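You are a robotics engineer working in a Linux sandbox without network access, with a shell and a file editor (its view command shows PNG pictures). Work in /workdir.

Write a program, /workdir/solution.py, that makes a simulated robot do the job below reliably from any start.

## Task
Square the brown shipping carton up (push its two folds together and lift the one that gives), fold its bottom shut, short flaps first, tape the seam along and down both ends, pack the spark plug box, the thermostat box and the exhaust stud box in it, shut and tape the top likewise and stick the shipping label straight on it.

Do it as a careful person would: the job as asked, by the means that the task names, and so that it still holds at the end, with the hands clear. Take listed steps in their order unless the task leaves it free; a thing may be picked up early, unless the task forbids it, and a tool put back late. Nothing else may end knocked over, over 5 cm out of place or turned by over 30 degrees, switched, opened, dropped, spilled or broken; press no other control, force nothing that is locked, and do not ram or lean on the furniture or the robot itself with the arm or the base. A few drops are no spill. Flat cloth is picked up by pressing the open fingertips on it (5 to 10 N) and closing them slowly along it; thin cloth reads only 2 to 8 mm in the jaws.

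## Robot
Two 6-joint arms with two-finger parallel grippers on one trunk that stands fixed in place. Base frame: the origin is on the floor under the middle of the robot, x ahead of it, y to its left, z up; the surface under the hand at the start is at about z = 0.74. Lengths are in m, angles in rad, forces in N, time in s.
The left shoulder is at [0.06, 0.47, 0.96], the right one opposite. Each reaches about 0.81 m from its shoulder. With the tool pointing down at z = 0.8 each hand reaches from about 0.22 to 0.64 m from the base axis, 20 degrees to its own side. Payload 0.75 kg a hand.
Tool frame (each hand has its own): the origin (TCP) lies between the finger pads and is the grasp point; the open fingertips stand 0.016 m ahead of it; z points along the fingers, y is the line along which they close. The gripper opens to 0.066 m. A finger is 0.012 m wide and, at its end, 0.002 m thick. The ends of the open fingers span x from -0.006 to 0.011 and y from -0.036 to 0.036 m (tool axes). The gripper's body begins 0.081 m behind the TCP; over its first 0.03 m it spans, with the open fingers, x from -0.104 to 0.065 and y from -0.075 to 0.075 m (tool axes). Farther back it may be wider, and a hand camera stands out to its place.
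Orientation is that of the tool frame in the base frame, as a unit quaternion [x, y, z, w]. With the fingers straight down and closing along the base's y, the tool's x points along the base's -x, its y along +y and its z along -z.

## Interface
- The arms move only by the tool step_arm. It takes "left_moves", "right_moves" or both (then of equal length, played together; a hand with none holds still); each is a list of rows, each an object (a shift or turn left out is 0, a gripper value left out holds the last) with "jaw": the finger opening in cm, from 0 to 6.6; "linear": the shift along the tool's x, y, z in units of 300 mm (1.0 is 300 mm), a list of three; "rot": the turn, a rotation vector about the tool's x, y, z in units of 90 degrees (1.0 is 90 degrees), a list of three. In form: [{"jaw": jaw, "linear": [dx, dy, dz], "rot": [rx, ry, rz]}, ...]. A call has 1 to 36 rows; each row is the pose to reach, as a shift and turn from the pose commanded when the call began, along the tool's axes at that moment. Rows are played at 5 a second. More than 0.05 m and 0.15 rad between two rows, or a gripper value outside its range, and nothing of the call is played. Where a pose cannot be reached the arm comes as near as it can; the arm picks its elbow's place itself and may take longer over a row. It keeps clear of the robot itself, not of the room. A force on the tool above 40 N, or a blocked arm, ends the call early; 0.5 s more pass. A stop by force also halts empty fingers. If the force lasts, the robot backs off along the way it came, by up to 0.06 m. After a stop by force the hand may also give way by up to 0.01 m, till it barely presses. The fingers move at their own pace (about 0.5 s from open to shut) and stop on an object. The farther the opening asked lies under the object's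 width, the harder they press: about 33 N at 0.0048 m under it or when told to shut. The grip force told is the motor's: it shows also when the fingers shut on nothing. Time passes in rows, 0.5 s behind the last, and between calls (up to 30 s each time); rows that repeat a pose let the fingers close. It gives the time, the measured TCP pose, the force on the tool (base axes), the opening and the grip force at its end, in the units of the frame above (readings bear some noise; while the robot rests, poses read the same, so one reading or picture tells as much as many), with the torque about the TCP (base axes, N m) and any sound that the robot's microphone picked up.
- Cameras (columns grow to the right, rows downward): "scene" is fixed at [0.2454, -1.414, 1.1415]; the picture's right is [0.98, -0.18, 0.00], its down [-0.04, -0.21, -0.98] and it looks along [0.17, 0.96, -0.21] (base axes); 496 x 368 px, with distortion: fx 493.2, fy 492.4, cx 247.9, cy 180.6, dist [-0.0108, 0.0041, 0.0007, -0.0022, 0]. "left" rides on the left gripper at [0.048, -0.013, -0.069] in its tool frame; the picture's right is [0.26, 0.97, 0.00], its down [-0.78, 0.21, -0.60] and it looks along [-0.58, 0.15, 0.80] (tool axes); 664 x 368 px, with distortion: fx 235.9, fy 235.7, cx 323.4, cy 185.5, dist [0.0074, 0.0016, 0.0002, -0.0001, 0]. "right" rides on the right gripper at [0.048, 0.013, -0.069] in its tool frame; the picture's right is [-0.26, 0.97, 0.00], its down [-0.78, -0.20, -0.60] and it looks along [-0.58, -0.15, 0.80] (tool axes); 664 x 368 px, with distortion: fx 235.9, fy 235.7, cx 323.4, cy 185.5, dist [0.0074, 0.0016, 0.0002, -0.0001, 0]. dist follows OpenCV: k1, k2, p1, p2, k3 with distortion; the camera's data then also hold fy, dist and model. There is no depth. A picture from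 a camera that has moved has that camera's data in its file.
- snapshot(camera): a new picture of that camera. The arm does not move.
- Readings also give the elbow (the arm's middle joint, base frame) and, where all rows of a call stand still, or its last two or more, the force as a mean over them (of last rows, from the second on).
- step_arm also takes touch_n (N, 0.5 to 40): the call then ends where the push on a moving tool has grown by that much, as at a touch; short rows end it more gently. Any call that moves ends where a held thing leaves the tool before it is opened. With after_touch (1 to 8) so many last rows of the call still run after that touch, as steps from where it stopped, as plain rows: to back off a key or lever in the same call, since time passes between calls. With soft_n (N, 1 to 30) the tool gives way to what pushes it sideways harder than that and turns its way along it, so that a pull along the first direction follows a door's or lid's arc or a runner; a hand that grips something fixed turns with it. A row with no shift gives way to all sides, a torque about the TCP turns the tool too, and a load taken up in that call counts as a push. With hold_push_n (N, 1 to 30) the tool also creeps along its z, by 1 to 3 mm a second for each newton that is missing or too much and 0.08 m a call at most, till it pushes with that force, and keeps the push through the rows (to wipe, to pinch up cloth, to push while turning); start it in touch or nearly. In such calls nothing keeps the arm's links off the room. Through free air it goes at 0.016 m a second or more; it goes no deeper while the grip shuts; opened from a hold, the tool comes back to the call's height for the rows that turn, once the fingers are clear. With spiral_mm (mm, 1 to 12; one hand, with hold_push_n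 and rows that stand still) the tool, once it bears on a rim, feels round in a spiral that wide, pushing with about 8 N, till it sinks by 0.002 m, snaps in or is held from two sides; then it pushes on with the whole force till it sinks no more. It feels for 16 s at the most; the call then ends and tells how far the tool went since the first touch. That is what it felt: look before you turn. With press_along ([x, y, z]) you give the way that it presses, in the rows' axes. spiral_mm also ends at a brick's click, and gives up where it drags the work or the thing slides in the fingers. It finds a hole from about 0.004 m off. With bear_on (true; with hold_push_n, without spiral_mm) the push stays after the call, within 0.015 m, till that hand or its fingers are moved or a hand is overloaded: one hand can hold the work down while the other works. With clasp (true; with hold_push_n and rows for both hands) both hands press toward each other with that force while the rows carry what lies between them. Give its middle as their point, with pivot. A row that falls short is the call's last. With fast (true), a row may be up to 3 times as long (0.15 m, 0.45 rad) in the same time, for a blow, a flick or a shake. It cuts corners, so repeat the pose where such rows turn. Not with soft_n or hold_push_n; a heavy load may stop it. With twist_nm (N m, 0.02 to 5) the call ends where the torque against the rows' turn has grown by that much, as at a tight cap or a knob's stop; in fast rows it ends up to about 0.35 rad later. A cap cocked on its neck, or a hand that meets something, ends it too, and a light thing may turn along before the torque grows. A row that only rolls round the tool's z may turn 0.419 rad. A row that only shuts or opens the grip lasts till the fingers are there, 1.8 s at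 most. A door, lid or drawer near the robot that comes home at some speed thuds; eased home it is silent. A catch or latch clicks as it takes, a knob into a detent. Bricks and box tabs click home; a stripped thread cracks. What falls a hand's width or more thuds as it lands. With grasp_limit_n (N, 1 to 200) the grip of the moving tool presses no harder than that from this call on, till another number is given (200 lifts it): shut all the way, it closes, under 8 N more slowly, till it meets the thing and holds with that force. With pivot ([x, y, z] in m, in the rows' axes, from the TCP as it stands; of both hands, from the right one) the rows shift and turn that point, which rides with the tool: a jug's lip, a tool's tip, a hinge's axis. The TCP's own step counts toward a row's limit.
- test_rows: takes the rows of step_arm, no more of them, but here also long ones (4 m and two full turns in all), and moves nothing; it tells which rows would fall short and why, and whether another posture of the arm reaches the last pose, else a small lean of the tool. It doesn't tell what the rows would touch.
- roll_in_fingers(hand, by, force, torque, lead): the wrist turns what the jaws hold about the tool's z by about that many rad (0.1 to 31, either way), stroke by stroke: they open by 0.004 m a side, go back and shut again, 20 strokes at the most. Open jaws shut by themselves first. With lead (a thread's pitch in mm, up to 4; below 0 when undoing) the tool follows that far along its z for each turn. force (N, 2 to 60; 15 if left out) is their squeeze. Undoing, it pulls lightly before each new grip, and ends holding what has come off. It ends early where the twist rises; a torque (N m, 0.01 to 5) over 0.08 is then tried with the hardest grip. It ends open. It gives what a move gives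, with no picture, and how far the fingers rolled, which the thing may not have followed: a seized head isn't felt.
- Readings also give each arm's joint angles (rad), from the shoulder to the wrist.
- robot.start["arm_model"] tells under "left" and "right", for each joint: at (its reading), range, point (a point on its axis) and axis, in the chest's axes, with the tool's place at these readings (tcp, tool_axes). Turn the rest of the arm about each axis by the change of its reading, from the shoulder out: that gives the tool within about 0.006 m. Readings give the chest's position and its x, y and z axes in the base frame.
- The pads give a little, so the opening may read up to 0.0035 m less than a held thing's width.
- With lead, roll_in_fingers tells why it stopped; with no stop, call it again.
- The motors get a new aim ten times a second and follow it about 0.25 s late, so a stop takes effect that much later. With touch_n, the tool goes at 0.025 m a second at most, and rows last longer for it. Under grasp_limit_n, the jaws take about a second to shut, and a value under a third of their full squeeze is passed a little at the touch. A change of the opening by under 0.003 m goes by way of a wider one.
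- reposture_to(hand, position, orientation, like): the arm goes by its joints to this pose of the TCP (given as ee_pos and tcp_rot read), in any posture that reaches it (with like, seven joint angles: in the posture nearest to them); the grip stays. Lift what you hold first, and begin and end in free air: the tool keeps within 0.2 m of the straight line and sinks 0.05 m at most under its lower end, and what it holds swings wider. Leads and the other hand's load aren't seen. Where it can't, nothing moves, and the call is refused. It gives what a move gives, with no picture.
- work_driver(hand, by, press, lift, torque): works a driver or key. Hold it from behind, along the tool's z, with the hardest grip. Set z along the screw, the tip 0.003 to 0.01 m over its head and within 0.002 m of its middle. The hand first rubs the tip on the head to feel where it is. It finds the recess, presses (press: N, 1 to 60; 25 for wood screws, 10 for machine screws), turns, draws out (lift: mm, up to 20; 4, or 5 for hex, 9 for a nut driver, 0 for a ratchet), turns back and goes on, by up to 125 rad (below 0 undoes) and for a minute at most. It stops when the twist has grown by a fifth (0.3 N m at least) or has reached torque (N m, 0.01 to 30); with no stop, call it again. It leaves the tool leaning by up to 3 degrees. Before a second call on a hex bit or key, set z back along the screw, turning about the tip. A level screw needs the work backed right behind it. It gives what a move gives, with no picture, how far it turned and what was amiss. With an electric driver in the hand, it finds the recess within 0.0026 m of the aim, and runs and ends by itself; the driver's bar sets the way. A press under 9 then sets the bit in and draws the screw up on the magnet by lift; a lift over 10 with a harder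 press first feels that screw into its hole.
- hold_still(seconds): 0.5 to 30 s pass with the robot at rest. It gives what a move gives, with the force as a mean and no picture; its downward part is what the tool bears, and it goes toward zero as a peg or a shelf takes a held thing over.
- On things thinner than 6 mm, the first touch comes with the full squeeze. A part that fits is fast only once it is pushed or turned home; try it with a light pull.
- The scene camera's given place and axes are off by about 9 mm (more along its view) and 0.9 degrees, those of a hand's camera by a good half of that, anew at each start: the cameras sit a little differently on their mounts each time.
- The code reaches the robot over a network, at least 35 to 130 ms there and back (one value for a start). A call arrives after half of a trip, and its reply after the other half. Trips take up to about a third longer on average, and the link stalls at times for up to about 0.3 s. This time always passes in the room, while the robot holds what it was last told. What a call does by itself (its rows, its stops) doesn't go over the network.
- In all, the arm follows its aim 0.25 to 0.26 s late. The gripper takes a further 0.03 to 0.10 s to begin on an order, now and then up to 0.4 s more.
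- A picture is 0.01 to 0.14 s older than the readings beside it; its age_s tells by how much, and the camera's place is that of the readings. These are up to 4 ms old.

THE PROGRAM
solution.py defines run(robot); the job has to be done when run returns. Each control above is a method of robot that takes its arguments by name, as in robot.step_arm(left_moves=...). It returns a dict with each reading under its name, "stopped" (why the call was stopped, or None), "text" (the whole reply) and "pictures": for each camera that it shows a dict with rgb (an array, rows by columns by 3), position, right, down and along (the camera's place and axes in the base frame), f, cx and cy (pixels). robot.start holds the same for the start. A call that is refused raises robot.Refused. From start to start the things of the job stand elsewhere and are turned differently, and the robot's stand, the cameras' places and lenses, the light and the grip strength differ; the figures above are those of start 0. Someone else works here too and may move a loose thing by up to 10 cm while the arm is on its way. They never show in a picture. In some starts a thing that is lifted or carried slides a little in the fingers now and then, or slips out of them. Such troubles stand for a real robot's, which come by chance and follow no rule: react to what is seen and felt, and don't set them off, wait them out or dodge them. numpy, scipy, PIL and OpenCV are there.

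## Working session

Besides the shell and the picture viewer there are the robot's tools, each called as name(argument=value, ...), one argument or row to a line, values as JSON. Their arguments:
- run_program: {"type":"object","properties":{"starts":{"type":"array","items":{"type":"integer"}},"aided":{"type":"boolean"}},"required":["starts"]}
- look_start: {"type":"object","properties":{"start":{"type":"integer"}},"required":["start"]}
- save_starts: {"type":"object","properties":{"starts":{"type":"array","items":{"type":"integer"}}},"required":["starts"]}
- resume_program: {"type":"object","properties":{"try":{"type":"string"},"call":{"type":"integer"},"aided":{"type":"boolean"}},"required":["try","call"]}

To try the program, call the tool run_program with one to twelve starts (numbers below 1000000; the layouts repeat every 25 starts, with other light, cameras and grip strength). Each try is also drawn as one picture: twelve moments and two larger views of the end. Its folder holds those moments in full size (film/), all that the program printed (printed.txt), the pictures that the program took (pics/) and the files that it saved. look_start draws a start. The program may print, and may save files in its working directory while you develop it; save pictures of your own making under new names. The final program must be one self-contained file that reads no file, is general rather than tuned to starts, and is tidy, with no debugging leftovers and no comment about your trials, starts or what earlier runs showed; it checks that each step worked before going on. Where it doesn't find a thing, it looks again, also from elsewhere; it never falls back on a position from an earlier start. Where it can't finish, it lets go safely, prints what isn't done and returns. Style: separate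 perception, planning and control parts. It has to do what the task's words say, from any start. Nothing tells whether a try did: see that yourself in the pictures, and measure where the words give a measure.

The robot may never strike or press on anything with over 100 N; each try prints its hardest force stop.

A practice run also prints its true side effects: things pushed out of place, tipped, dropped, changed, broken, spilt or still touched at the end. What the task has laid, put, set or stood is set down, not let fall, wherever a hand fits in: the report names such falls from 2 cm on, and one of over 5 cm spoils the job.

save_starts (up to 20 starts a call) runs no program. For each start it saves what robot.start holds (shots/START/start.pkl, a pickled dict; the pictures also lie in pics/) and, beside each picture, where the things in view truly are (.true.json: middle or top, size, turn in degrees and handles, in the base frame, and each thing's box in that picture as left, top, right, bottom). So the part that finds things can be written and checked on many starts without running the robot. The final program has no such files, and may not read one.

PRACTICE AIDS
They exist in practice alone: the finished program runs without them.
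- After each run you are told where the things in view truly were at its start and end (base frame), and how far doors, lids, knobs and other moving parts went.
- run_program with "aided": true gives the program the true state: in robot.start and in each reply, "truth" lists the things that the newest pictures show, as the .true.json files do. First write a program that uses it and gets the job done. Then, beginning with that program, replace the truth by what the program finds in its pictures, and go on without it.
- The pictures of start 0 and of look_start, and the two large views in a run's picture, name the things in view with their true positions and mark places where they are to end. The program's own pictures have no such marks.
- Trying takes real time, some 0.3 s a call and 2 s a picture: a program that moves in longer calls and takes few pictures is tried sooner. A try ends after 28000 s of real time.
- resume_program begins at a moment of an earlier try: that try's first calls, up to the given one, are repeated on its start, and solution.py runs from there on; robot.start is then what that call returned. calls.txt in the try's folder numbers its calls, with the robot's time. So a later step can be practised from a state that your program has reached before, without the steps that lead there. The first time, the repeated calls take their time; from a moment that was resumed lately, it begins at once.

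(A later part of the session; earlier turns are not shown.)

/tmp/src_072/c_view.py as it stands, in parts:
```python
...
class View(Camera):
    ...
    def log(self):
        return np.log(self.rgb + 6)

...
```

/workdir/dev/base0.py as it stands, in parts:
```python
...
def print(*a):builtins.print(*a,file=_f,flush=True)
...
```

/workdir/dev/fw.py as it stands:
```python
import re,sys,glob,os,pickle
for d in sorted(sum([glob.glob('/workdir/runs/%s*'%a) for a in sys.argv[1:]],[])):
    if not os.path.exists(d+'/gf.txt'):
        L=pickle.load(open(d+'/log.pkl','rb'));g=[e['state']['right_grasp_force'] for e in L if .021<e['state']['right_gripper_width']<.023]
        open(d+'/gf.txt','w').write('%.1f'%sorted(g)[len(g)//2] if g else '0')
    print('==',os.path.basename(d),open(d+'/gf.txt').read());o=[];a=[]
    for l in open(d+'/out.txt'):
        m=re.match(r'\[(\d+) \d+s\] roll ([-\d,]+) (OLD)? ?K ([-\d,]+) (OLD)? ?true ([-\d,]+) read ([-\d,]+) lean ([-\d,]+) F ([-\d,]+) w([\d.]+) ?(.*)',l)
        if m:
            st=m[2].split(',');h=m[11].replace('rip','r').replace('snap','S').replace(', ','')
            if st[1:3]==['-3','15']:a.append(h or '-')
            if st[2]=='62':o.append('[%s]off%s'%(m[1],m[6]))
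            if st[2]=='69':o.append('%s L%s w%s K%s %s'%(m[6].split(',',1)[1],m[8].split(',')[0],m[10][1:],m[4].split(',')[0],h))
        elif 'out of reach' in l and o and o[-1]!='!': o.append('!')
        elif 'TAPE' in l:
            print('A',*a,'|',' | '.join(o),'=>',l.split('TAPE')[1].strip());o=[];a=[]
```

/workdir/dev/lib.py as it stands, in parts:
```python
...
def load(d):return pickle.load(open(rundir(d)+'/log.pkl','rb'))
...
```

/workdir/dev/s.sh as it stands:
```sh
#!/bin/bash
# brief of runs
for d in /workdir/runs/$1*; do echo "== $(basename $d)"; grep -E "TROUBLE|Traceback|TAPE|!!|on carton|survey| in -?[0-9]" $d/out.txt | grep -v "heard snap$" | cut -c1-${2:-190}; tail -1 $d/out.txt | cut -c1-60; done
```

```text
truly, at the start (base frame, m): brown shipping carton middle [0.379, -0.128, 0.742], turned -70.0 degrees; spark plug box middle [0.457, 0.074, 0.76], turned 153.0 degrees; brown shipping carton inside top [0.337, -0.143, 0.818], turned -70.0 degrees; thermostat box middle [0.296, 0.115, 0.76], turned 37.0 degrees; exhaust stud box middle [0.438, 0.208, 0.755], turned -33.0 degrees; shipping label middle [0.612, 0.072, 0.815], turned -77.0 degrees; brown shipping carton back wall middle [0.431, -0.269, 0.751], turned to 178.0 degrees (shut 90.0, open 0.0); brown shipping carton back bottom flap middle [0.347, -0.299, 0.751], turned to 0.0 degrees (shut 90.0, open 0.0); brown shipping carton front bottom flap middle [0.296, -0.159, 0.742], turned to 0.0 degrees (shut 90.0, open 0.0); brown shipping carton left wall middle [0.367, -0.095, 0.748], turned to 2.0 degrees (shut 90.0, open 0.0); brown shipping carton left bottom flap middle [0.287, -0.124, 0.748], turned to 0.0 degrees (shut 90.0, open 0.0); brown shipping carton right wall middle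 [0.443, -0.302, 0.744], turned to 2.0 degrees (shut 90.0, open 0.0); brown shipping carton right bottom flap middle [0.363, -0.331, 0.744], turned to -0.0 degrees (shut 90.0, open 0.0); brown shipping carton back top flap middle [0.514, -0.239, 0.751], turned to 0.0 degrees (shut 90.0, open 0.0); brown shipping carton front top flap middle [0.463, -0.098, 0.742], turned to 0.0 degrees (shut 90.0, open 0.0); brown shipping carton left top flap middle [0.447, -0.066, 0.748], turned to 0.0 degrees (shut 90.0, open 0.0)
truly, at the end (base frame, m): brown shipping carton middle [0.424, -0.132, 0.792], turned -61.0 degrees; shipping label middle [0.377, -0.13, 0.845], turned -151.0 degrees; brown shipping carton right top flap middle [0.394, -0.238, 0.839], turned to 90.5 degrees (shut 90.0, open 0.0); brown shipping carton back top flap middle [0.327, -0.195, 0.843], turned to 89.8 degrees (shut 90.0, open 0.0); brown shipping carton right wall middle [0.414, -0.27, 0.792], turned to 87.4 degrees (shut 90.0, open 0.0); red tape gun middle [0.417, -0.538, 0.769], turned 11.0 degrees; brown shipping carton back wall middle [0.294, -0.213, 0.792], turned to 92.6 degrees (shut 90.0, open 0.0); brown shipping carton front top flap middle [0.391, -0.151, 0.843], turned to 90.3 degrees (shut 90.0, open 0.0); brown shipping carton back bottom flap middle [0.327, -0.195, 0.742], turned to 90.0 degrees (shut 90.0, open 0.0)
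truly, parts that move: brown shipping carton back wall turns from 90 (shut) to 0 (open) degrees: 178 at the start, 48.2 to 178 on the way, 92.6 at the end; brown shipping carton back bottom flap turns from 90 (shut) to 0 (open) degrees: 0 at the start, -15 to 90.3 on the way, 90 at the end; brown shipping carton front bottom flap turns from 90 (shut) to 0 (open) degrees: 0 at the start, -1.5 to 90.3 on the way, 90 at the end; brown shipping carton left wall turns from 90 (shut) to 0 (open) degrees: 2 at the start, 2 to 131.8 on the way, 87.4 at the end; brown shipping carton left bottom flap turns from 90 (shut) to 0 (open) degrees: 0 at the start, 0 to 151.1 on the way, 89.7 at the end; brown shipping carton right wall turns from 90 (shut) to 0 (open) degrees: 2 at the start, 2 to 131.8 on the way, 87.4 at the end; brown shipping carton right bottom flap turns from 90 (shut) to 0 (open) degrees: -0 at the start, -0 to 150.7 on the way, 89.7 at the end; brown shipping carton back top flap turns from 90 (shut) to 0 (open) degrees: 0 at the start, -102.9 to 90.3 on the way, 89.8 at the end
ok 14

start 81: the program ran to its end; ended at 1153 s after 646 calls; force stops 2, the hardest at 50 N; side effects: none; picture: runs/072_start81/film.png
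truly, at the start (base frame, m): brown shipping carton middle [0.439, -0.249, 0.742], turned -129.0 degrees; spark plug box middle [0.405, -0.044, 0.76], turned -76.0 degrees; brown shipping carton inside top [0.404, -0.221, 0.818], turned -129.0 degrees; thermostat box middle [0.449, 0.09, 0.76], turned -90.0 degrees; exhaust stud box middle [0.379, 0.2, 0.755], turned 91.0 degrees; shipping label middle [0.546, -0.047, 0.815], turned -70.0 degrees; brown shipping carton front bottom flap middle [0.37, -0.193, 0.742], turned to 0.0 degrees (shut 90.0, open 0.0); brown shipping carton left bottom flap middle [0.395, -0.168, 0.748], turned to 0.0 degrees (shut 90.0, open 0.0); brown shipping carton back bottom flap middle [0.276, -0.31, 0.751], turned to 0.0 degrees (shut 90.0, open 0.0); brown shipping carton left wall middle [0.461, -0.221, 0.748], turned to 2.0 degrees (shut 90.0, open 0.0); brown shipping carton back wall middle [0.345, -0.366, 0.751], turned to 178.0 degrees (shut 90.0, open 0.0); brown shipping carton right bottom flap middle [0.257, -0.34, 0.744], turned to -0.0 degrees (shut 90.0, open 0.0); brown shipping carton front top flap middle [0.508, -0.304, 0.742], turned to 0.0 degrees (shut 90.0, open 0.0); brown shipping carton left top flap middle [0.527, -0.275, 0.748], turned to 0.0 degrees (shut 90.0, open 0.0); brown shipping carton back top flap middle [0.414, -0.421, 0.751], turned to 0.0 degrees (shut 90.0, open 0.0); label feeder middle [0.577, -0.035, 0.777], turned -70.0 degrees
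truly, at the end (base frame, m): brown shipping carton middle [0.44, 0.083, 0.792], turned -90.0 degrees; shipping label middle [0.546, -0.047, 0.815], turned -70.0 degrees; brown shipping carton front top flap middle [0.402, 0.082, 0.843], turned to 90.3 degrees (shut 90.0, open 0.0); brown shipping carton left top flap middle [0.364, 0.153, 0.839], turned to 90.1 degrees (shut 90.0, open 0.0); brown shipping carton back top flap middle [0.324, 0.076, 0.843], turned to 90.0 degrees (shut 90.0, open 0.0); brown shipping carton right top flap middle [0.362, 0.005, 0.839], turned to 90.3 degrees (shut 90.0, open 0.0); brown shipping carton left wall middle [0.362, 0.191, 0.792], turned to 87.5 degrees (shut 90.0, open 0.0); brown shipping carton back wall middle [0.286, 0.076, 0.792], turned to 92.5 degrees (shut 90.0, open 0.0); brown shipping carton right wall middle [0.363, -0.033, 0.792], turned to 87.5 degrees (shut 90.0, open 0.0); red tape gun middle [0.41, -0.637, 0.769], turned 10.0 degrees; label feeder middle [0.577, -0.035, 0.777], turned -70.0 degrees; leaflet middle [0.757, -0.43, 0.873], turned -94.0 degrees
truly, parts that move: brown shipping carton front bottom flap turns from 90 (shut) to 0 (open) degrees: 0 at the start, -1.5 to 90.3 on the way, 90 at the end; brown shipping carton left bottom flap turns from 90 (shut) to 0 (open) degrees: 0 at the start, 0 to 151.6 on the way, 89.7 at the end; brown shipping carton back bottom flap turns from 90 (shut) to 0 (open) degrees: 0 at the start, -13.3 to 90.4 on the way, 90 at the end; brown shipping carton left wall turns from 90 (shut) to 0 (open) degrees: 2 at the start, 2 to 135 on the way, 87.5 at the end; brown shipping carton back wall turns from 90 (shut) to 0 (open) degrees: 178 at the start, 45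 to 178 on the way, 92.5 at the end; brown shipping carton right bottom flap turns from 90 (shut) to 0 (open) degrees: -0 at the start, -0 to 151.2 on the way, 89.7 at the end; brown shipping carton front top flap turns from 90 (shut) to 0 (open) degrees: 0 at the start, -100.8 to 90.4 on the way, 90.3 at the end; brown shipping carton left top flap turns from 90 (shut) to 0 (open) degrees: 0 at the start, 0 to 150.7 on the way, 90.1 at the end
Trouble: the spark plug box could not be packed from where it was.
Trouble: there is no label on the feeder.
Trouble: there is no label on the feeder.
Trouble: there is no label on the feeder.
Trouble: there is no label on the feeder.
Trouble: there is no label on the feeder.
14 Failure('there is no label on the feeder')

start 83: the program ran to its end; ended at 986 s after 495 calls; force stops 0; side effects: none; picture: runs/072_start83/film.png
truly, at the start (base frame, m): brown shipping carton middle [0.348, -0.057, 0.742], turned -91.0 degrees; spark plug box middle [0.33, 0.169, 0.76], turned 22.0 degrees; brown shipping carton inside top [0.303, -0.057, 0.818], turned -91.0 degrees; thermostat box middle [0.449, 0.134, 0.76], turned -173.0 degrees; exhaust stud box middle [0.446, 0.298, 0.755], turned -9.0 degrees; shipping label middle [0.552, 0.212, 0.815], turned -60.0 degrees; brown shipping carton back wall middle [0.345, -0.207, 0.751], turned to 178.0 degrees (shut 90.0, open 0.0); brown shipping carton left wall middle [0.349, -0.022, 0.748], turned to 2.0 degrees (shut 90.0, open 0.0); brown shipping carton front bottom flap middle [0.259, -0.056, 0.742], turned to 0.0 degrees (shut 90.0, open 0.0); brown shipping carton front top flap middle [0.437, -0.059, 0.742], turned to 0.0 degrees (shut 90.0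, open 0.0); brown shipping carton back bottom flap middle [0.256, -0.206, 0.751], turned to 0.0 degrees (shut 90.0, open 0.0); brown shipping carton back top flap middle [0.434, -0.209, 0.751], turned to 0.0 degrees (shut 90.0, open 0.0); brown shipping carton left bottom flap middle [0.264, -0.021, 0.748], turned to 0.0 degrees (shut 90.0, open 0.0); brown shipping carton left top flap middle [0.433, -0.024, 0.748], turned to 0.0 degrees (shut 90.0, open 0.0); label feeder middle [0.58, 0.229, 0.777], turned -60.0 degrees; red tape gun middle [0.404, -0.486, 0.769], turned 10.0 degrees
truly, at the end (base frame, m): brown shipping carton middle [0.427, -0.13, 0.792], turned -60.0 degrees; shipping label middle [0.387, -0.143, 0.845], turned -151.0 degrees; brown shipping carton right top flap middle [0.398, -0.236, 0.839], turned to 90.0 degrees (shut 90.0, open 0.0); red tape gun middle [0.413, -0.486, 0.769], turned 8.0 degrees; brown shipping carton back top flap middle [0.33, -0.194, 0.843], turned to 89.9 degrees (shut 90.0, open 0.0); brown shipping carton right wall middle [0.418, -0.268, 0.792], turned to 87.5 degrees (shut 90.0, open 0.0); brown shipping carton back wall middle [0.297, -0.213, 0.792], turned to 92.5 degrees (shut 90.0, open 0.0); brown shipping carton front top flap middle [0.394, -0.149, 0.843], turned to 90.3 degrees (shut 90.0, open 0.0); brown shipping carton left top flap middle [0.326, -0.107, 0.839], turned to 90.4 degrees (shut 90.0, open 0.0); brown shipping carton front bottom flap middle [0.394, -0.149, 0.742], turned to 90.0 degrees (shut 90.0, open 0.0); label feeder middle [0.58, 0.229, 0.777], turned -60.0 degrees; brown shipping carton left wall middle [0.306, -0.075, 0.792], turned to 87.5 degrees (shut 90.0, open 0.0)
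truly, parts that move: brown shipping carton back wall turns from 90 (shut) to 0 (open) degrees: 178 at the start, 46.8 to 178 on the way, 92.5 at the end; brown shipping carton left wall turns from 90 (shut) to 0 (open) degrees: 2 at the start, 2 to 133.2 on the way, 87.5 at the end; brown shipping carton front bottom flap turns from 90 (shut) to 0 (open) degrees: 0 at the start, -1.5 to 90.3 on the way, 90 at the end; brown shipping carton front top flap turns from 90 (shut) to 0 (open) degrees: 0 at the start, -101.8 to 90.4 on the way, 90.3 at the end; brown shipping carton back bottom flap turns from 90 (shut) to 0 (open) degrees: 0 at the start, -14 to 90.3 on the way, 90 at the end; brown shipping carton back top flap turns from 90 (shut) to 0 (open) degrees: 0 at the start, -101.7 to 90.3 on the way, 89.9 at the end; brown shipping carton left bottom flap turns from 90 (shut) to 0 (open) degrees: 0 at the start, 0 to 150.9 on the way, 89.7 at the end; brown shipping carton left top flap turns from 90 (shut) to 0 (open) degrees: 0 at the start, 0 to 150.5 on the way, 90.4 at the end
ok 14

start 85: the program ran to its end; ended at 1480 s after 715 calls; force stops 0; side effects: none; picture: runs/072_start85/film.png
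truly, at the start (base frame, m): brown shipping carton middle [0.281, -0.167, 0.742], turned -86.0 degrees; spark plug box middle [0.444, 0.001, 0.76], turned 32.0 degrees; brown shipping carton inside top [0.236, -0.17, 0.818], turned -86.0 degrees; thermostat box middle [0.355, 0.22, 0.76], turned 39.0 degrees; exhaust stud box middle [0.31, 0.015, 0.755], turned -75.0 degrees; shipping label middle [0.589, 0.005, 0.815], turned -92.0 degrees; brown shipping carton left top flap middle [0.363, -0.126, 0.748], turned to 0.0 degrees (shut 90.0, open 0.0); brown shipping carton front top flap middle [0.369, -0.161, 0.742], turned to 0.0 degrees (shut 90.0, open 0.0); brown shipping carton left wall middle [0.278, -0.132, 0.748], turned to 2.0 degrees (shut 90.0, open 0.0); brown shipping carton back top flap middle [0.379, -0.31, 0.751], turned to 0.0 degrees (shut 90.0, open 0.0); brown shipping carton back wall middle [0.291, -0.316, 0.751], turned to 178.0 degrees (shut 90.0, open 0.0); brown shipping carton left bottom flap middle [0.194, -0.137, 0.748], turned to 0.0 degrees (shut 90.0, open 0.0); brown shipping carton front bottom flap middle [0.192, -0.173, 0.742], turned to 0.0 degrees (shut 90.0, open 0.0); brown shipping carton back bottom flap middle [0.202, -0.322, 0.751], turned to 0.0 degrees (shut 90.0, open 0.0); label feeder middle [0.622, 0.003, 0.777], turned -92.0 degrees
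truly, at the end (base frame, m): brown shipping carton middle [0.433, -0.137, 0.792], turned -58.0 degrees; shipping label middle [0.395, -0.149, 0.845], turned -149.0 degrees; brown shipping carton right top flap middle [0.407, -0.244, 0.839], turned to 90.4 degrees (shut 90.0, open 0.0); brown shipping carton back top flap middle [0.339, -0.203, 0.843], turned to 89.9 degrees (shut 90.0, open 0.0); brown shipping carton right wall middle [0.429, -0.275, 0.792], turned to 87.4 degrees (shut 90.0, open 0.0); brown shipping carton back wall middle [0.306, -0.223, 0.792], turned to 92.6 degrees (shut 90.0, open 0.0); red tape gun middle [0.413, -0.59, 0.769], turned 13.0 degrees; brown shipping carton front top flap middle [0.401, -0.157, 0.843], turned to 90.3 degrees (shut 90.0, open 0.0); brown shipping carton left top flap middle [0.332, -0.117, 0.839], turned to 90.0 degrees (shut 90.0, open 0.0); brown shipping carton left wall middle [0.311, -0.085, 0.792], turned to 87.4 degrees (shut 90.0, open 0.0)
truly, parts that move: brown shipping carton left top flap turns from 90 (shut) to 0 (open) degrees: 0 at the start, 0 to 151.6 on the way, 90 at the end; brown shipping carton front top flap turns from 90 (shut) to 0 (open) degrees: 0 at the start, -102.6 to 90.4 on the way, 90.3 at the end; brown shipping carton left wall turns from 90 (shut) to 0 (open) degrees: 2 at the start, 2 to 133.7 on the way, 87.4 at the end; brown shipping carton back top flap turns from 90 (shut) to 0 (open) degrees: 0 at the start, -104.5 to 90.3 on the way, 89.9 at the end; brown shipping carton back wall turns from 90 (shut) to 0 (open) degrees: 178 at the start, 46.3 to 178 on the way, 92.6 at the end; brown shipping carton left bottom flap turns from 90 (shut) to 0 (open) degrees: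 0 at the start, 0 to 150.6 on the way, 89.7 at the end; brown shipping carton front bottom flap turns from 90 (shut) to 0 (open) degrees: 0 at the start, -1.5 to 90.3 on the way, 90 at the end; brown shipping carton back bottom flap turns from 90 (shut) to 0 (open) degrees: 0 at the start, -12.9 to 90.4 on the way, 90 at the end
Trouble: the tape does not cover the seam and both ends.
Trouble: the left hand has lost its hold.
ok 14

start 88: the program ran to its end; ended at 1052 s after 515 calls; force stops 0; side effects: none; picture: runs/072_start88/film.png
truly, at the start (base frame, m): brown shipping carton middle [0.41, -0.113, 0.742], turned -58.0 degrees; spark plug box middle [0.432, 0.255, 0.76], turned -136.0 degrees; brown shipping carton inside top [0.372, -0.137, 0.818], turned -58.0 degrees; thermostat box middle [0.339, 0.101, 0.76], turned 37.0 degrees; exhaust stud box middle [0.489, 0.105, 0.755], turned 47.0 degrees; shipping label middle [0.595, 0.169, 0.815], turned -69.0 degrees; brown shipping carton back wall middle [0.489, -0.24, 0.751], turned to 178.0 degrees (shut 90.0, open 0.0); brown shipping carton back bottom flap middle [0.414, -0.287, 0.751], turned to 0.0 degrees (shut 90.0, open 0.0); brown shipping carton front bottom flap middle [0.334, -0.16, 0.742], turned to 0.0 degrees (shut 90.0, open 0.0); brown shipping carton right bottom flap middle [0.436, -0.315, 0.744], turned to -0.0 degrees (shut 90.0, open 0.0); brown shipping carton left wall middle [0.391, -0.083, 0.748], turned to 2.0 degrees (shut 90.0, open 0.0); brown shipping carton left bottom flap middle [0.319, -0.129, 0.748], turned to 0.0 degrees (shut 90.0, open 0.0); brown shipping carton back top flap middle [0.565, -0.193, 0.751], turned to 0.0 degrees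 (shut 90.0, open 0.0); brown shipping carton front top flap middle [0.485, -0.066, 0.742], turned to 0.0 degrees (shut 90.0, open 0.0); brown shipping carton left top flap middle [0.463, -0.038, 0.748], turned to 0.0 degrees (shut 90.0, open 0.0); red tape gun middle [0.454, -0.486, 0.769], turned 10.0 degrees
truly, at the end (base frame, m): brown shipping carton middle [0.456, -0.156, 0.792], turned -61.0 degrees; shipping label middle [0.414, -0.164, 0.845], turned -152.0 degrees; brown shipping carton right top flap middle [0.424, -0.261, 0.839], turned to 90.4 degrees (shut 90.0, open 0.0); brown shipping carton back top flap middle [0.357, -0.216, 0.843], turned to 89.9 degrees (shut 90.0, open 0.0); brown shipping carton right wall middle [0.444, -0.294, 0.792], turned to 87.9 degrees (shut 90.0, open 0.0); brown shipping carton back wall middle [0.324, -0.235, 0.792], turned to 92.1 degrees (shut 90.0, open 0.0); red tape gun middle [0.464, -0.486, 0.769], turned 10.0 degrees; brown shipping carton front top flap middle [0.423, -0.175, 0.843], turned to 90.3 degrees (shut 90.0, open 0.0); brown shipping carton left top flap middle [0.356, -0.13, 0.839], turned to 90.1 degrees (shut 90.0, open 0.0); brown shipping carton front bottom flap middle [0.423, -0.175, 0.742], turned to 90.0 degrees (shut 90.0, open 0.0); brown shipping carton left wall middle [0.336, -0.098, 0.792], turned to 87.9 degrees (shut 90.0, open 0.0)
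truly, parts that move: brown shipping carton back wall turns from 90 (shut) to 0 (open) degrees: 178 at the start, 45 to 178 on the way, 92.1 at the end; brown shipping carton back bottom flap turns from 90 (shut) to 0 (open) degrees: 0 at the start, -12.9 to 90.4 on the way, 90 at the end; brown shipping carton front bottom flap turns from 90 (shut) to 0 (open) degrees: 0 at the start, -1.5 to 90.4 on the way, 90 at the end; brown shipping carton right bottom flap turns from 90 (shut) to 0 (open) degrees: -0 at the start, -0 to 149.8 on the way, 89.7 at the end; brown shipping carton left wall turns from 90 (shut) to 0 (open) degrees: 2 at the start, 2 to 135 on the way, 87.9 at the end; brown shipping carton left bottom flap turns from 90 (shut) to 0 (open) degrees: 0 at the start, 0 to 150.9 on the way, 89.7 at the end; brown shipping carton back top flap turns from 90 (shut) to 0 (open) degrees: 0 at the start, -101.5 to 90.4 on the way, 89.9 at the end; brown shipping carton front top flap turns from 90 (shut) to 0 (open) degrees: 0 at the start, -104.2 to 90.4 on the way, 90.3 at the end
Trouble: the left hand has lost its hold.
ok 14

start 89: the program ran to its end; ended at 1010 s after 506 calls; force stops 0; side effects: none; picture: runs/072_start89/film.png
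truly, at the start (base frame, m): brown shipping carton middle [0.38, -0.102, 0.742], turned -72.0 degrees; spark plug box middle [0.412, 0.134, 0.76], turned -172.0 degrees; brown shipping carton inside top [0.338, -0.117, 0.818], turned -72.0 degrees; thermostat box middle [0.337, 0.244, 0.76], turned -13.0 degrees; exhaust stud box middle [0.561, 0.061, 0.755], turned 36.0 degrees; shipping label middle [0.55, 0.197, 0.815], turned -88.0 degrees; brown shipping carton left bottom flap middle [0.288, -0.096, 0.748], turned to 0.0 degrees (shut 90.0, open 0.0); brown shipping carton front bottom flap middle [0.296, -0.131, 0.742], turned to 0.0 degrees (shut 90.0, open 0.0); brown shipping carton left wall middle [0.369, -0.069, 0.748], turned to 2.0 degrees (shut 90.0, open 0.0); brown shipping carton back bottom flap middle [0.343, -0.273, 0.751], turned to 0.0 degrees (shut 90.0, open 0.0); brown shipping carton left top flap middle [0.449, -0.042, 0.748], turned to 0.0 degrees (shut 90.0, open 0.0); brown shipping carton back wall middle [0.427, -0.245, 0.751], turned to 178.0 degrees (shut 90.0, open 0.0); brown shipping carton front top flap middle [0.464, -0.074, 0.742], turned to 0.0 degrees (shut 90.0, open 0.0); brown shipping carton right bottom flap middle [0.358, -0.305, 0.744], turned to -0.0 degrees (shut 90.0, open 0.0); brown shipping carton right wall middle [0.439, -0.278, 0.744], turned to 2.0 degrees (shut 90.0, open 0.0); brown shipping carton back top flap middle [0.512, -0.216, 0.751], turned to 0.0 degrees (shut 90.0, open 0.0)
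truly, at the end (base frame, m): brown shipping carton middle [0.43, -0.139, 0.792], turned -57.0 degrees; shipping label middle [0.381, -0.159, 0.845], turned -152.0 degrees; brown shipping carton right top flap middle [0.406, -0.246, 0.839], turned to 90.7 degrees (shut 90.0, open 0.0); brown shipping carton back top flap middle [0.336, -0.207, 0.843], turned to 89.8 degrees (shut 90.0, open 0.0); red tape gun middle [0.412, -0.486, 0.769], turned 13.0 degrees; brown shipping carton right wall middle [0.428, -0.278, 0.792], turned to 87.4 degrees (shut 90.0, open 0.0); brown shipping carton back wall middle [0.304, -0.228, 0.792], turned to 92.6 degrees (shut 90.0, open 0.0); brown shipping carton front top flap middle [0.398, -0.16, 0.843], turned to 90.3 degrees (shut 90.0, open 0.0); brown shipping carton back bottom flap middle [0.336, -0.207, 0.742], turned to 90.0 degrees (shut 90.0, open 0.0); brown shipping carton front bottom flap middle [0.398, -0.16, 0.742], turned to 90.0 degrees (shut 90.0, open 0.0); brown shipping carton left wall middle [0.306, -0.09, 0.792], turned to 87.4 degrees (shut 90.0, open 0.0)
truly, parts that move: brown shipping carton left bottom flap turns from 90 (shut) to 0 (open) degrees: 0 at the start, 0 to 151 on the way, 89.7 at the end; brown shipping carton front bottom flap turns from 90 (shut) to 0 (open) degrees: 0 at the start, -1.5 to 90.5 on the way, 90 at the end; brown shipping carton left wall turns from 90 (shut) to 0 (open) degrees: 2 at the start, 2 to 134 on the way, 87.4 at the end; brown shipping carton back bottom flap turns from 90 (shut) to 0 (open) degrees: 0 at the start, -15 to 90.4 on the way, 90 at the end; brown shipping carton left top flap turns from 90 (shut) to 0 (open) degrees: 0 at the start, 0 to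 150.9 on the way, 90.6 at the end; brown shipping carton back wall turns from 90 (shut) to 0 (open) degrees: 178 at the start, 46 to 178 on the way, 92.6 at the end; brown shipping carton front top flap turns from 90 (shut) to 0 (open) degrees: 0 at the start, -103.5 to 90.4 on the way, 90.3 at the end; brown shipping carton right bottom flap turns from 90 (shut) to 0 (open) degrees: -0 at the start, -0 to 151.6 on the way, 89.7 at the end
ok 14
```

```bash
cd /workdir; dev/s.sh 072 150 | grep -v "survey\| in -\?[0-9]"; python3 dev/fw.py 072 | cut -c1-240
```

```text
== 072_start68
[112 227s] !! stopped in row 4 (left hand) the held thing left the tool; the commanded pose is now the measured one
[239 493s] TAPE [0.063 0.06 ]
[380 721s] !! stopped in row 7 (right hand) the force on the tool passed its limit at 42 N (the readings are from after the stop); the commanded pose 
[380 721s] TROUBLE Blocked('stopped in row 7 (right hand): the force on the tool passed its limit at 42 N (th play:2217<move:2221<swing_flaps:2773<fol
[476 903s] !! heard snap, rip, rip, rip
[521 1019s] TAPE [0.072 0.072]
[556 1104s] label (415,-164,845 -62) tilt 0 err -1,1,0.7 on carton -13,41,-1 -1
[557 1106s] CHECKPOINT 14 1105.8
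== 072_start73
[121 234s] !! stopped in row 5 (left hand) the held thing left the tool; the commanded pose is now the measured one
[256 499s] TAPE [0.063 0.063]
[480 923s] TAPE [0.072 0.072]
[513 994s] label (384,-156,846 -60) tilt 0 err 3,0,0.2 on carton -13,35,0 -1
[514 995s] CHECKPOINT 14 995.0
== 072_start74
[59 115s] !! stopped in row 5 (left hand) the held thing left the tool; the commanded pose is now the measured one
[59 115s] TROUBLE Blocked('the left hand has lost its hold') play:2217<move:2221<take:2621<clear_table:2603<place_flat_carton:2643<square_up:2667<guar
[142 271s] !! stopped in row 5 (left hand) the held thing left the tool; the commanded pose is now the measured one
[270 534s] TAPE [0.063 0.063]
[447 842s] !! heard rip, snap, rip
[448 847s] !! heard snap, rip, snap, rip, snap, rip, rip
[471 903s] !! heard snap, rip
[472 906s] !! heard snap, rip, rip
[481 942s] !! stopped in row 27 (right hand) the force on the tool changed by as much as was asked; the commanded pose now lies on the row's line, as 
[491 956s] TAPE [0.072 0.072]
[527 1042s] label (436,-151,845 -59) tilt 0 err 3,-3,0.2 on carton -16,39,-1 1
[528 1043s] CHECKPOINT 14 1043.4
== 072_start75
[136 244s] !! stopped in row 5 (left hand) the held thing left the tool; the commanded pose is now the measured one
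[266 506s] TAPE [0.063 0.063]
[447 816s] !! heard rip, snap, rip, snap, rip
[448 821s] !! heard snap, rip, rip
[469 874s] !! heard rip, snap, rip
[488 923s] TAPE [0.072 0.072]
[538 1018s] label (321,54,845 90) tilt 0 err 1,-1,-0.2 on carton 23,-39,-1 0
[539 1019s] CHECKPOINT 14 1019.2
== 072_start76
[39 90s] TROUBLE Failure('the thermostat box has been moved') take:2616<clear_table:2603<place_flat_carton:2643<square_up:2667<guarded:3232
[161 321s] !! stopped in row 5 (right hand) the held thing left the tool; the commanded pose is now the measured one
[304 610s] TAPE [0.063 0.063]
[479 920s] !! heard snap, rip, rip, rip
[501 973s] !! heard rip, snap, rip
[502 977s] !! heard snap, rip
[520 1024s] TAPE [0.072 0.072]
[556 1096s] label (330,-195,845 -59) tilt 0 err 0,0,-0.0 on carton 3,-36,-1 0
[557 1097s] CHECKPOINT 14 1097.4
== 072_start78
[140 261s] !! stopped in row 5 (left hand) the held thing left the tool; the commanded pose is now the measured one
[249 473s] !! heard rip, snap
[268 517s] TAPE [0.063 0.06 ]
[483 905s] !! heard rip, snap
[499 942s] TAPE [0.072 0.072]
[535 1026s] label (436,-166,845 -62) tilt 0 err 0,-2,0.4 on carton -13,38,-1 -1
[536 1027s] CHECKPOINT 14 1026.8
== 072_start80
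[115 224s] !! stopped in row 4 (left hand) the held thing left the tool; the commanded pose is now the measured one
[233 468s] !! stopped in row 27 (right hand) the force on the tool changed by as much as was asked; the commanded pose now lies on the row's line, as 
[245 484s] TAPE [0.063 0.063]
[426 788s] !! heard rip, snap, rip, snap, rip, snap, rip
[427 792s] !! heard snap, rip, rip
[469 895s] TAPE [0.072 0.072]
[502 976s] label (377,-130,845 -61) tilt 0 err 1,-1,-0.2 on carton -28,37,-1 -1
[503 977s] CHECKPOINT 14 977.1
== 072_start81
[116 222s] !! stopped in row 7 (right hand) the force on the tool passed its limit at 50 N (the readings are from after the stop); the commanded pose 
[117 224s] !! stopped in row 3 (right hand) the force on the tool passed its limit at 48 N (the readings are from after the stop); the commanded pose 
[156 297s] !! stopped in row 5 (left hand) the held thing left the tool; the commanded pose is now the measured one
[261 506s] !! heard rip, rip, snap
[280 548s] TAPE [0.063 0.063]
[326 631s] TROUBLE Failure('the spark plug box could not be packed from where it was') put_in:2838<pack:2827<guarded:3232
[475 881s] !! heard rip, snap, rip, snap, rip, snap, rip
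[497 936s] !! heard rip, snap, rip
[498 940s] !! heard snap, rip
[516 984s] TAPE [0.072 0.072]
[549 1029s] TROUBLE Failure('there is no label on the feeder') peel_label:3060<stick_label:3042<guarded:3232
[572 1059s] TROUBLE Failure('there is no label on the feeder') peel_label:3060<stick_label:3042<guarded:3232
[595 1089s] TROUBLE Failure('there is no label on the feeder') peel_label:3060<stick_label:3042<guarded:3232
[618 1119s] TROUBLE Failure('there is no label on the feeder') peel_label:3060<stick_label:3042<guarded:3232
[641 1150s] TROUBLE Failure('there is no label on the feeder') peel_label:3060<stick_label:3042<guarded:3232
[643 1153s] Traceback peel_label:3060<stick_label:3042<guarded:3232<insist:2551<_ins:3233 Failure('there is no label on the feeder')
[643 1153s] Traceback peel_label:3060<stick_label:3042<guard
== 072_start83
[250 494s] TAPE [0.066 0.066]
[438 849s] !! heard rip, snap, rip
[439 853s] !! heard snap, rip
[459 900s] TAPE [0.072 0.072]
[493 981s] label (387,-143,845 -61) tilt 0 err -1,-4,-0.0 on carton -12,36,-1 -1
[494 982s] CHECKPOINT 14 981.9
== 072_start85
[135 266s] !! stopped in row 4 (left hand) the held thing left the tool; the commanded pose is now the measured one
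[246 487s] !! heard snap, rip
[269 542s] TAPE [0.063 -0.003]
[318 653s] !! heard snap, rip
[340 707s] TAPE [0.063 -0.003]
[340 707s] TROUBLE Failure('the tape does not cover the seam and both ends') tape_seam:2855<guarded:3232
[348 720s] TAPE [0.06 -0 ]
[428 913s] TAPE [0.06 0.063]
[488 1022s] !! stopped in row 5 (left hand) the held thing left the tool; the commanded pose is now the measured one
[488 1022s] TROUBLE Blocked('the left hand has lost its hold') play:2217<move:2221<take:2621<put_in:2840<pack:2827<guarded:3232
[651 1332s] !! heard rip, snap
[667 1371s] TAPE [0.072 0.072]
[713 1474s] label (395,-149,845 -59) tilt 0 err -1,-2,0.4 on carton -13,38,-1 -1
[714 1475s] CHECKPOINT 14 1475.2
== 072_start88
[43 90s] !! stopped in row 10 (left hand) the held thing left the tool; the commanded pose is now the measured one
[43 90s] TROUBLE Blocked('the left hand has lost its hold') play:2217<move:2221<travel:2225<go:2278<set_down:2626<clear_table:2604<place_flat_carton:2
[124 255s] !! stopped in row 5 (left hand) the held thing left the tool; the commanded pose is now the measured one
[236 484s] !! heard rip, snap
[255 531s] TAPE [0.066 0.063]
[439 857s] !! heard rip, snap, rip, snap, rip
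[440 861s] !! heard snap, rip, snap, rip, rip
[466 924s] !! heard rip, snap
[483 968s] TAPE [0.072 0.072]
[513 1046s] label (414,-164,845 -62) tilt 0 err -1,-2,0.0 on carton -16,36,-1 -1
[514 1048s] CHECKPOINT 14 1047.8
== 072_start89
[127 250s] !! stopped in row 4 (left hand) the held thing left the tool; the commanded pose is now the measured one
[255 519s] TAPE [0.063 0.063]
[427 826s] !! heard snap, rip, rip, rip
[470 933s] TAPE [0.072 0.072]
[504 1003s] label (381,-159,845 -62) tilt 0 err 1,-1,-0.2 on carton -13,25,-1 -5
[505 1004s] CHECKPOINT 14 1004.5
== 072_start68 33.0
A rr | [216]off-136,6,-18 | -3,-44 L67 w2.4 K2 r | -9,-63 L65 w2.8 K2 r => [0.063 0.06 ]
A r Srrr | [498]off-128,7,-3 | 13,-1 L76 w1.8 K5 r | 3,-38 L72 w1.8 K6 r | 7,-50 L68 w1.8 K7 r => [0.072 0.072]
== 072_start73 32.0
A rr | [233]off-141,4,-19 | -3,-39 L69 w2.4 K1 r | -2,-56 L68 w2.4 K1 r => [0.063 0.063]
A rr | [455]off-127,0,-18 | -2,-25 L72 w2.0 K4 r | 4,-41 L73 w2.0 K12  | 6,-46 L73 w2.0 K12 r | 11,-43 L69 w2.0 K12 r => [0.072 0.072]
== 072_start74 28.1
A rr | [246]off-130,2,-19 | -7,-44 L69 w3.0 K-2 rr | -7,-48 L66 w3.4 K-2  | -7,-68 L66 w3.8 K-2  => [0.063 0.063]
A SrSrSrr | [467]off-125,-6,-27 | -2,-30 L75 w2.2 K9  | 1,-44 L75 w2.2 K10  | 4,-49 L72 w2.2 K10 r | 2,-58 L70 w2.2 K11 Sr => [0.072 0.072]
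== 072_start75 24.0
A rr | [243]off-138,1,-21 | -9,-45 L69 w3.0 K-1 r | -12,-56 L68 w3.7 K-1 r => [0.063 0.063]
A Srr | [467]off-135,4,-19 | -3,-43 L70 w2.4 K5 r | -2,-66 L65 w3.0 K5 rSr => [0.072 0.072]
== 072_start76 33.0
A rr | [281]off-136,3,-20 | -8,-42 L69 w2.7 K1 r | -11,-58 L67 w3.0 K1 r => [0.063 0.063]
A Srrr | [499]off-132,1,-24 | -1,-37 L69 w2.5 K0 r | 1,-58 L67 w2.7 K0 rSr => [0.072 0.072]
== 072_start78 25.1
A rr | [244]off-135,1,-20 | 3,-29 L74 w1.9 K6 r | 5,-48 L74 w1.9 K10 r | 6,-56 L74 w1.9 K10  => [0.063 0.06 ]
A rr | [476]off-129,0,-20 | -5,-28 L75 w2.0 K9 r | 1,-44 L74 w2.0 K10 r | 8,-42 L70 w2.0 K11  | 5,-53 L69 w2.0 K11 r => [0.072 0.072]
== 072_start80 33.1
A rrr | [222]off-135,5,-24 | 7,-42 L67 w2.3 K-1 r | 8,-64 L67 w2.7 K-1 r => [0.063 0.063]
A Srr | [448]off-127,-8,-25 | -7,-48 L67 w2.9 K-1 rr | -14,-60 L65 w3.3 K-1  => [0.072 0.072]
== 072_start81 33.0
A rrr | [257]off-137,6,-16 | -7,-40 L69 w2.1 K3 r | -8,-59 L69 w2.1 K3 r => [0.063 0.063]
A rrr | [495]off-130,4,-17 | 1,-37 L69 w2.4 K1 r | -1,-58 L67 w2.6 K1 rSr => [0.072 0.072]
== 072_start83 28.0
A rr | [223]off-139,-1,-26 | -10,-45 L69 w2.6 K-1 rr | -15,-62 L68 w2.9 K-1  | [226]off-144,-1,-13 | -11,-52 L66 w3.2 K-1 r | -10,-64 L65 w3.9 K-1  => [0.066 0.066]
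A rr | [436]off-136,2,-22 | 0,-43 L69 w2.6 K-1 r | 2,-59 L67 w2.6 K-1 rSr => [0.072 0.072]
== 072_start85 22.0
A rr | [245]off-137,7,-21 | -9,-59 L67 w3.2 K0 Sr | -6,-57 L65 w3.4 K0  | -4,-81 L65 w3.9 K0  => [0.063 -0.003]
A rr | [317]off-133,4,-19 | -12,-60 L66 w3.7 K-1 Sr | -11,-68 L64 w4.2 K-1  => [0.063 -0.003]
A |  => [0.06 -0 ]
A rr | [398]off-139,4,-31 | -1,-45 L64 w3.4 K-1 r | 0,-80 L64 w4.4 K-1  | [401]off-139,14,-7 | 8,-49 L63 w4.6 K-1 r | 9,-51 L60 w5.3 K-1  => [0.06 0.063]
A rr | [645]off-128,2,-9 | 3,-29 L77 w2.0 K11 r | 9,-42 L71 w2.0 K12  | 8,-51 L70 w2.0 K12 r => [0.072 0.072]
== 072_start88 33.1
A rr | [231]off-133,3,-15 | 0,-29 L72 w1.9 K5 r | 4,-48 L72 w1.9 K9 r | 4,-56 L72 w1.9 K9  => [0.066 0.063]
A SrSrr | [461]off-125,-3,-20 | -3,-29 L73 w2.2 K5 r | 1,-46 L74 w2.2 K11 r | 6,-51 L72 w2.2 K11  => [0.072 0.072]
== 072_start89 33.0
A rr | [232]off-138,4,-22 | -7,-40 L69 w2.5 K1 r | -10,-55 L68 w2.7 K1 r => [0.063 0.063]
A Srrr | [447]off-126,-4,-21 | -8,-28 L74 w2.1 K8 r | -3,-44 L74 w2.1 K13  | 0,-45 L74 w2.1 K13 r | 4,-50 L71 w2.1 K13  => [0.072 0.072]
```

```bash
cd /workdir && grep -E "survey|label|feeder" runs/072_start81/out.txt | cut -c1-220 | head -12; sed -n '/^def find_feeder/,/^def /p;/^def find_label/,/^def /p' src/e_things.py; cat > /tmp/c8.py <<'E'
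import pickle,cv2,numpy as np
L=pickle.load(open('/workdir/runs/072_start81/log.pkl','rb'))
P=[(e['n'],list(e['r']['pictures'].values())[0]['rgb'][...,::-1].copy()) for e in L if e['kind']=='snapshot' and 528<e['n']<550]
print([n for n,_ in P])
for n,p in P: cv2.putText(p,str(n),(5,20),0,.7,(0,0,255),2)
P=[p for _,p in P][:6]
cv2.imwrite('/tmp/v.png',np.vstack([np.hstack(P[i:i+2]) for i in range(0,6,2)]))
E
python3 /tmp/c8.py
```

```text
[37 66s] survey flat (392,-307,746 -129) -1,0,-0.5 gun -2,1,-0.0 feeder 0,-3,-2.1 1,1,-0.6 0,0,-0.8 0,1,-1.2 st (350,-180,740 -96) (360,20,740 -75) (360,-185,740 -62)
[533 1012s] label (546,-47,815 20) tilt 0 err None
[541 1022s] label (546,-47,815 20) tilt 0 err None
[543 1023s] label (546,-47,815 20) tilt 0 err None
[549 1029s] TROUBLE Failure('there is no label on the feeder') peel_label:3060<stick_label:3042<guarded:3232
[556 1041s] label (546,-47,815 20) tilt 0 err None
[564 1052s] label (546,-47,815 20) tilt 0 err None
[566 1053s] label (546,-47,815 20) tilt 0 err None
[572 1059s] TROUBLE Failure('there is no label on the feeder') peel_label:3060<stick_label:3042<guarded:3232
[579 1071s] label (546,-47,815 20) tilt 0 err None
[587 1082s] label (546,-47,815 20) tilt 0 err None
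[589 1084s] label (546,-47,815 20) tilt 0 err None
def find_feeder(views, table):
    """The label feeder's pose, or None."""
    silhouettes, middle = convex_silhouettes(views, lambda view: (view.dark_patches[0] > 0) & ~view.robot_mask,
                                             table, 0.045, 0.12, 0.004)
    if not silhouettes:
        return None
    place, off = fit_model(lambda place: all_misfits(silhouettes, [on_table(*place)(FEEDER.edges)]),
                           [(*middle, yaw) for yaw in vec(-30, 0, 30) * DEG], vec(0.03, 0.03, 0.5), (5, 1.5))
    return on_table(*place) if off < 0.15 else None


def find_leaflet(views, table):
def find_label(view, expected, margin):
    """The pose of the label, or None."""
    rough = label_patch(view, expected, margin)
    if not rough:
        return None
    starts = (rough, Pose(rough.p, expected.R), expected)
    share, pose = max((fit_label_edges(view, start) for start in starts), key=lambda fit: fit[0])
    note("label share", round(share, 2))
    return pose if share > 0.3 else None
[530, 531, 533, 535, 537, 539, 541, 543, 545, 547, 549]
```

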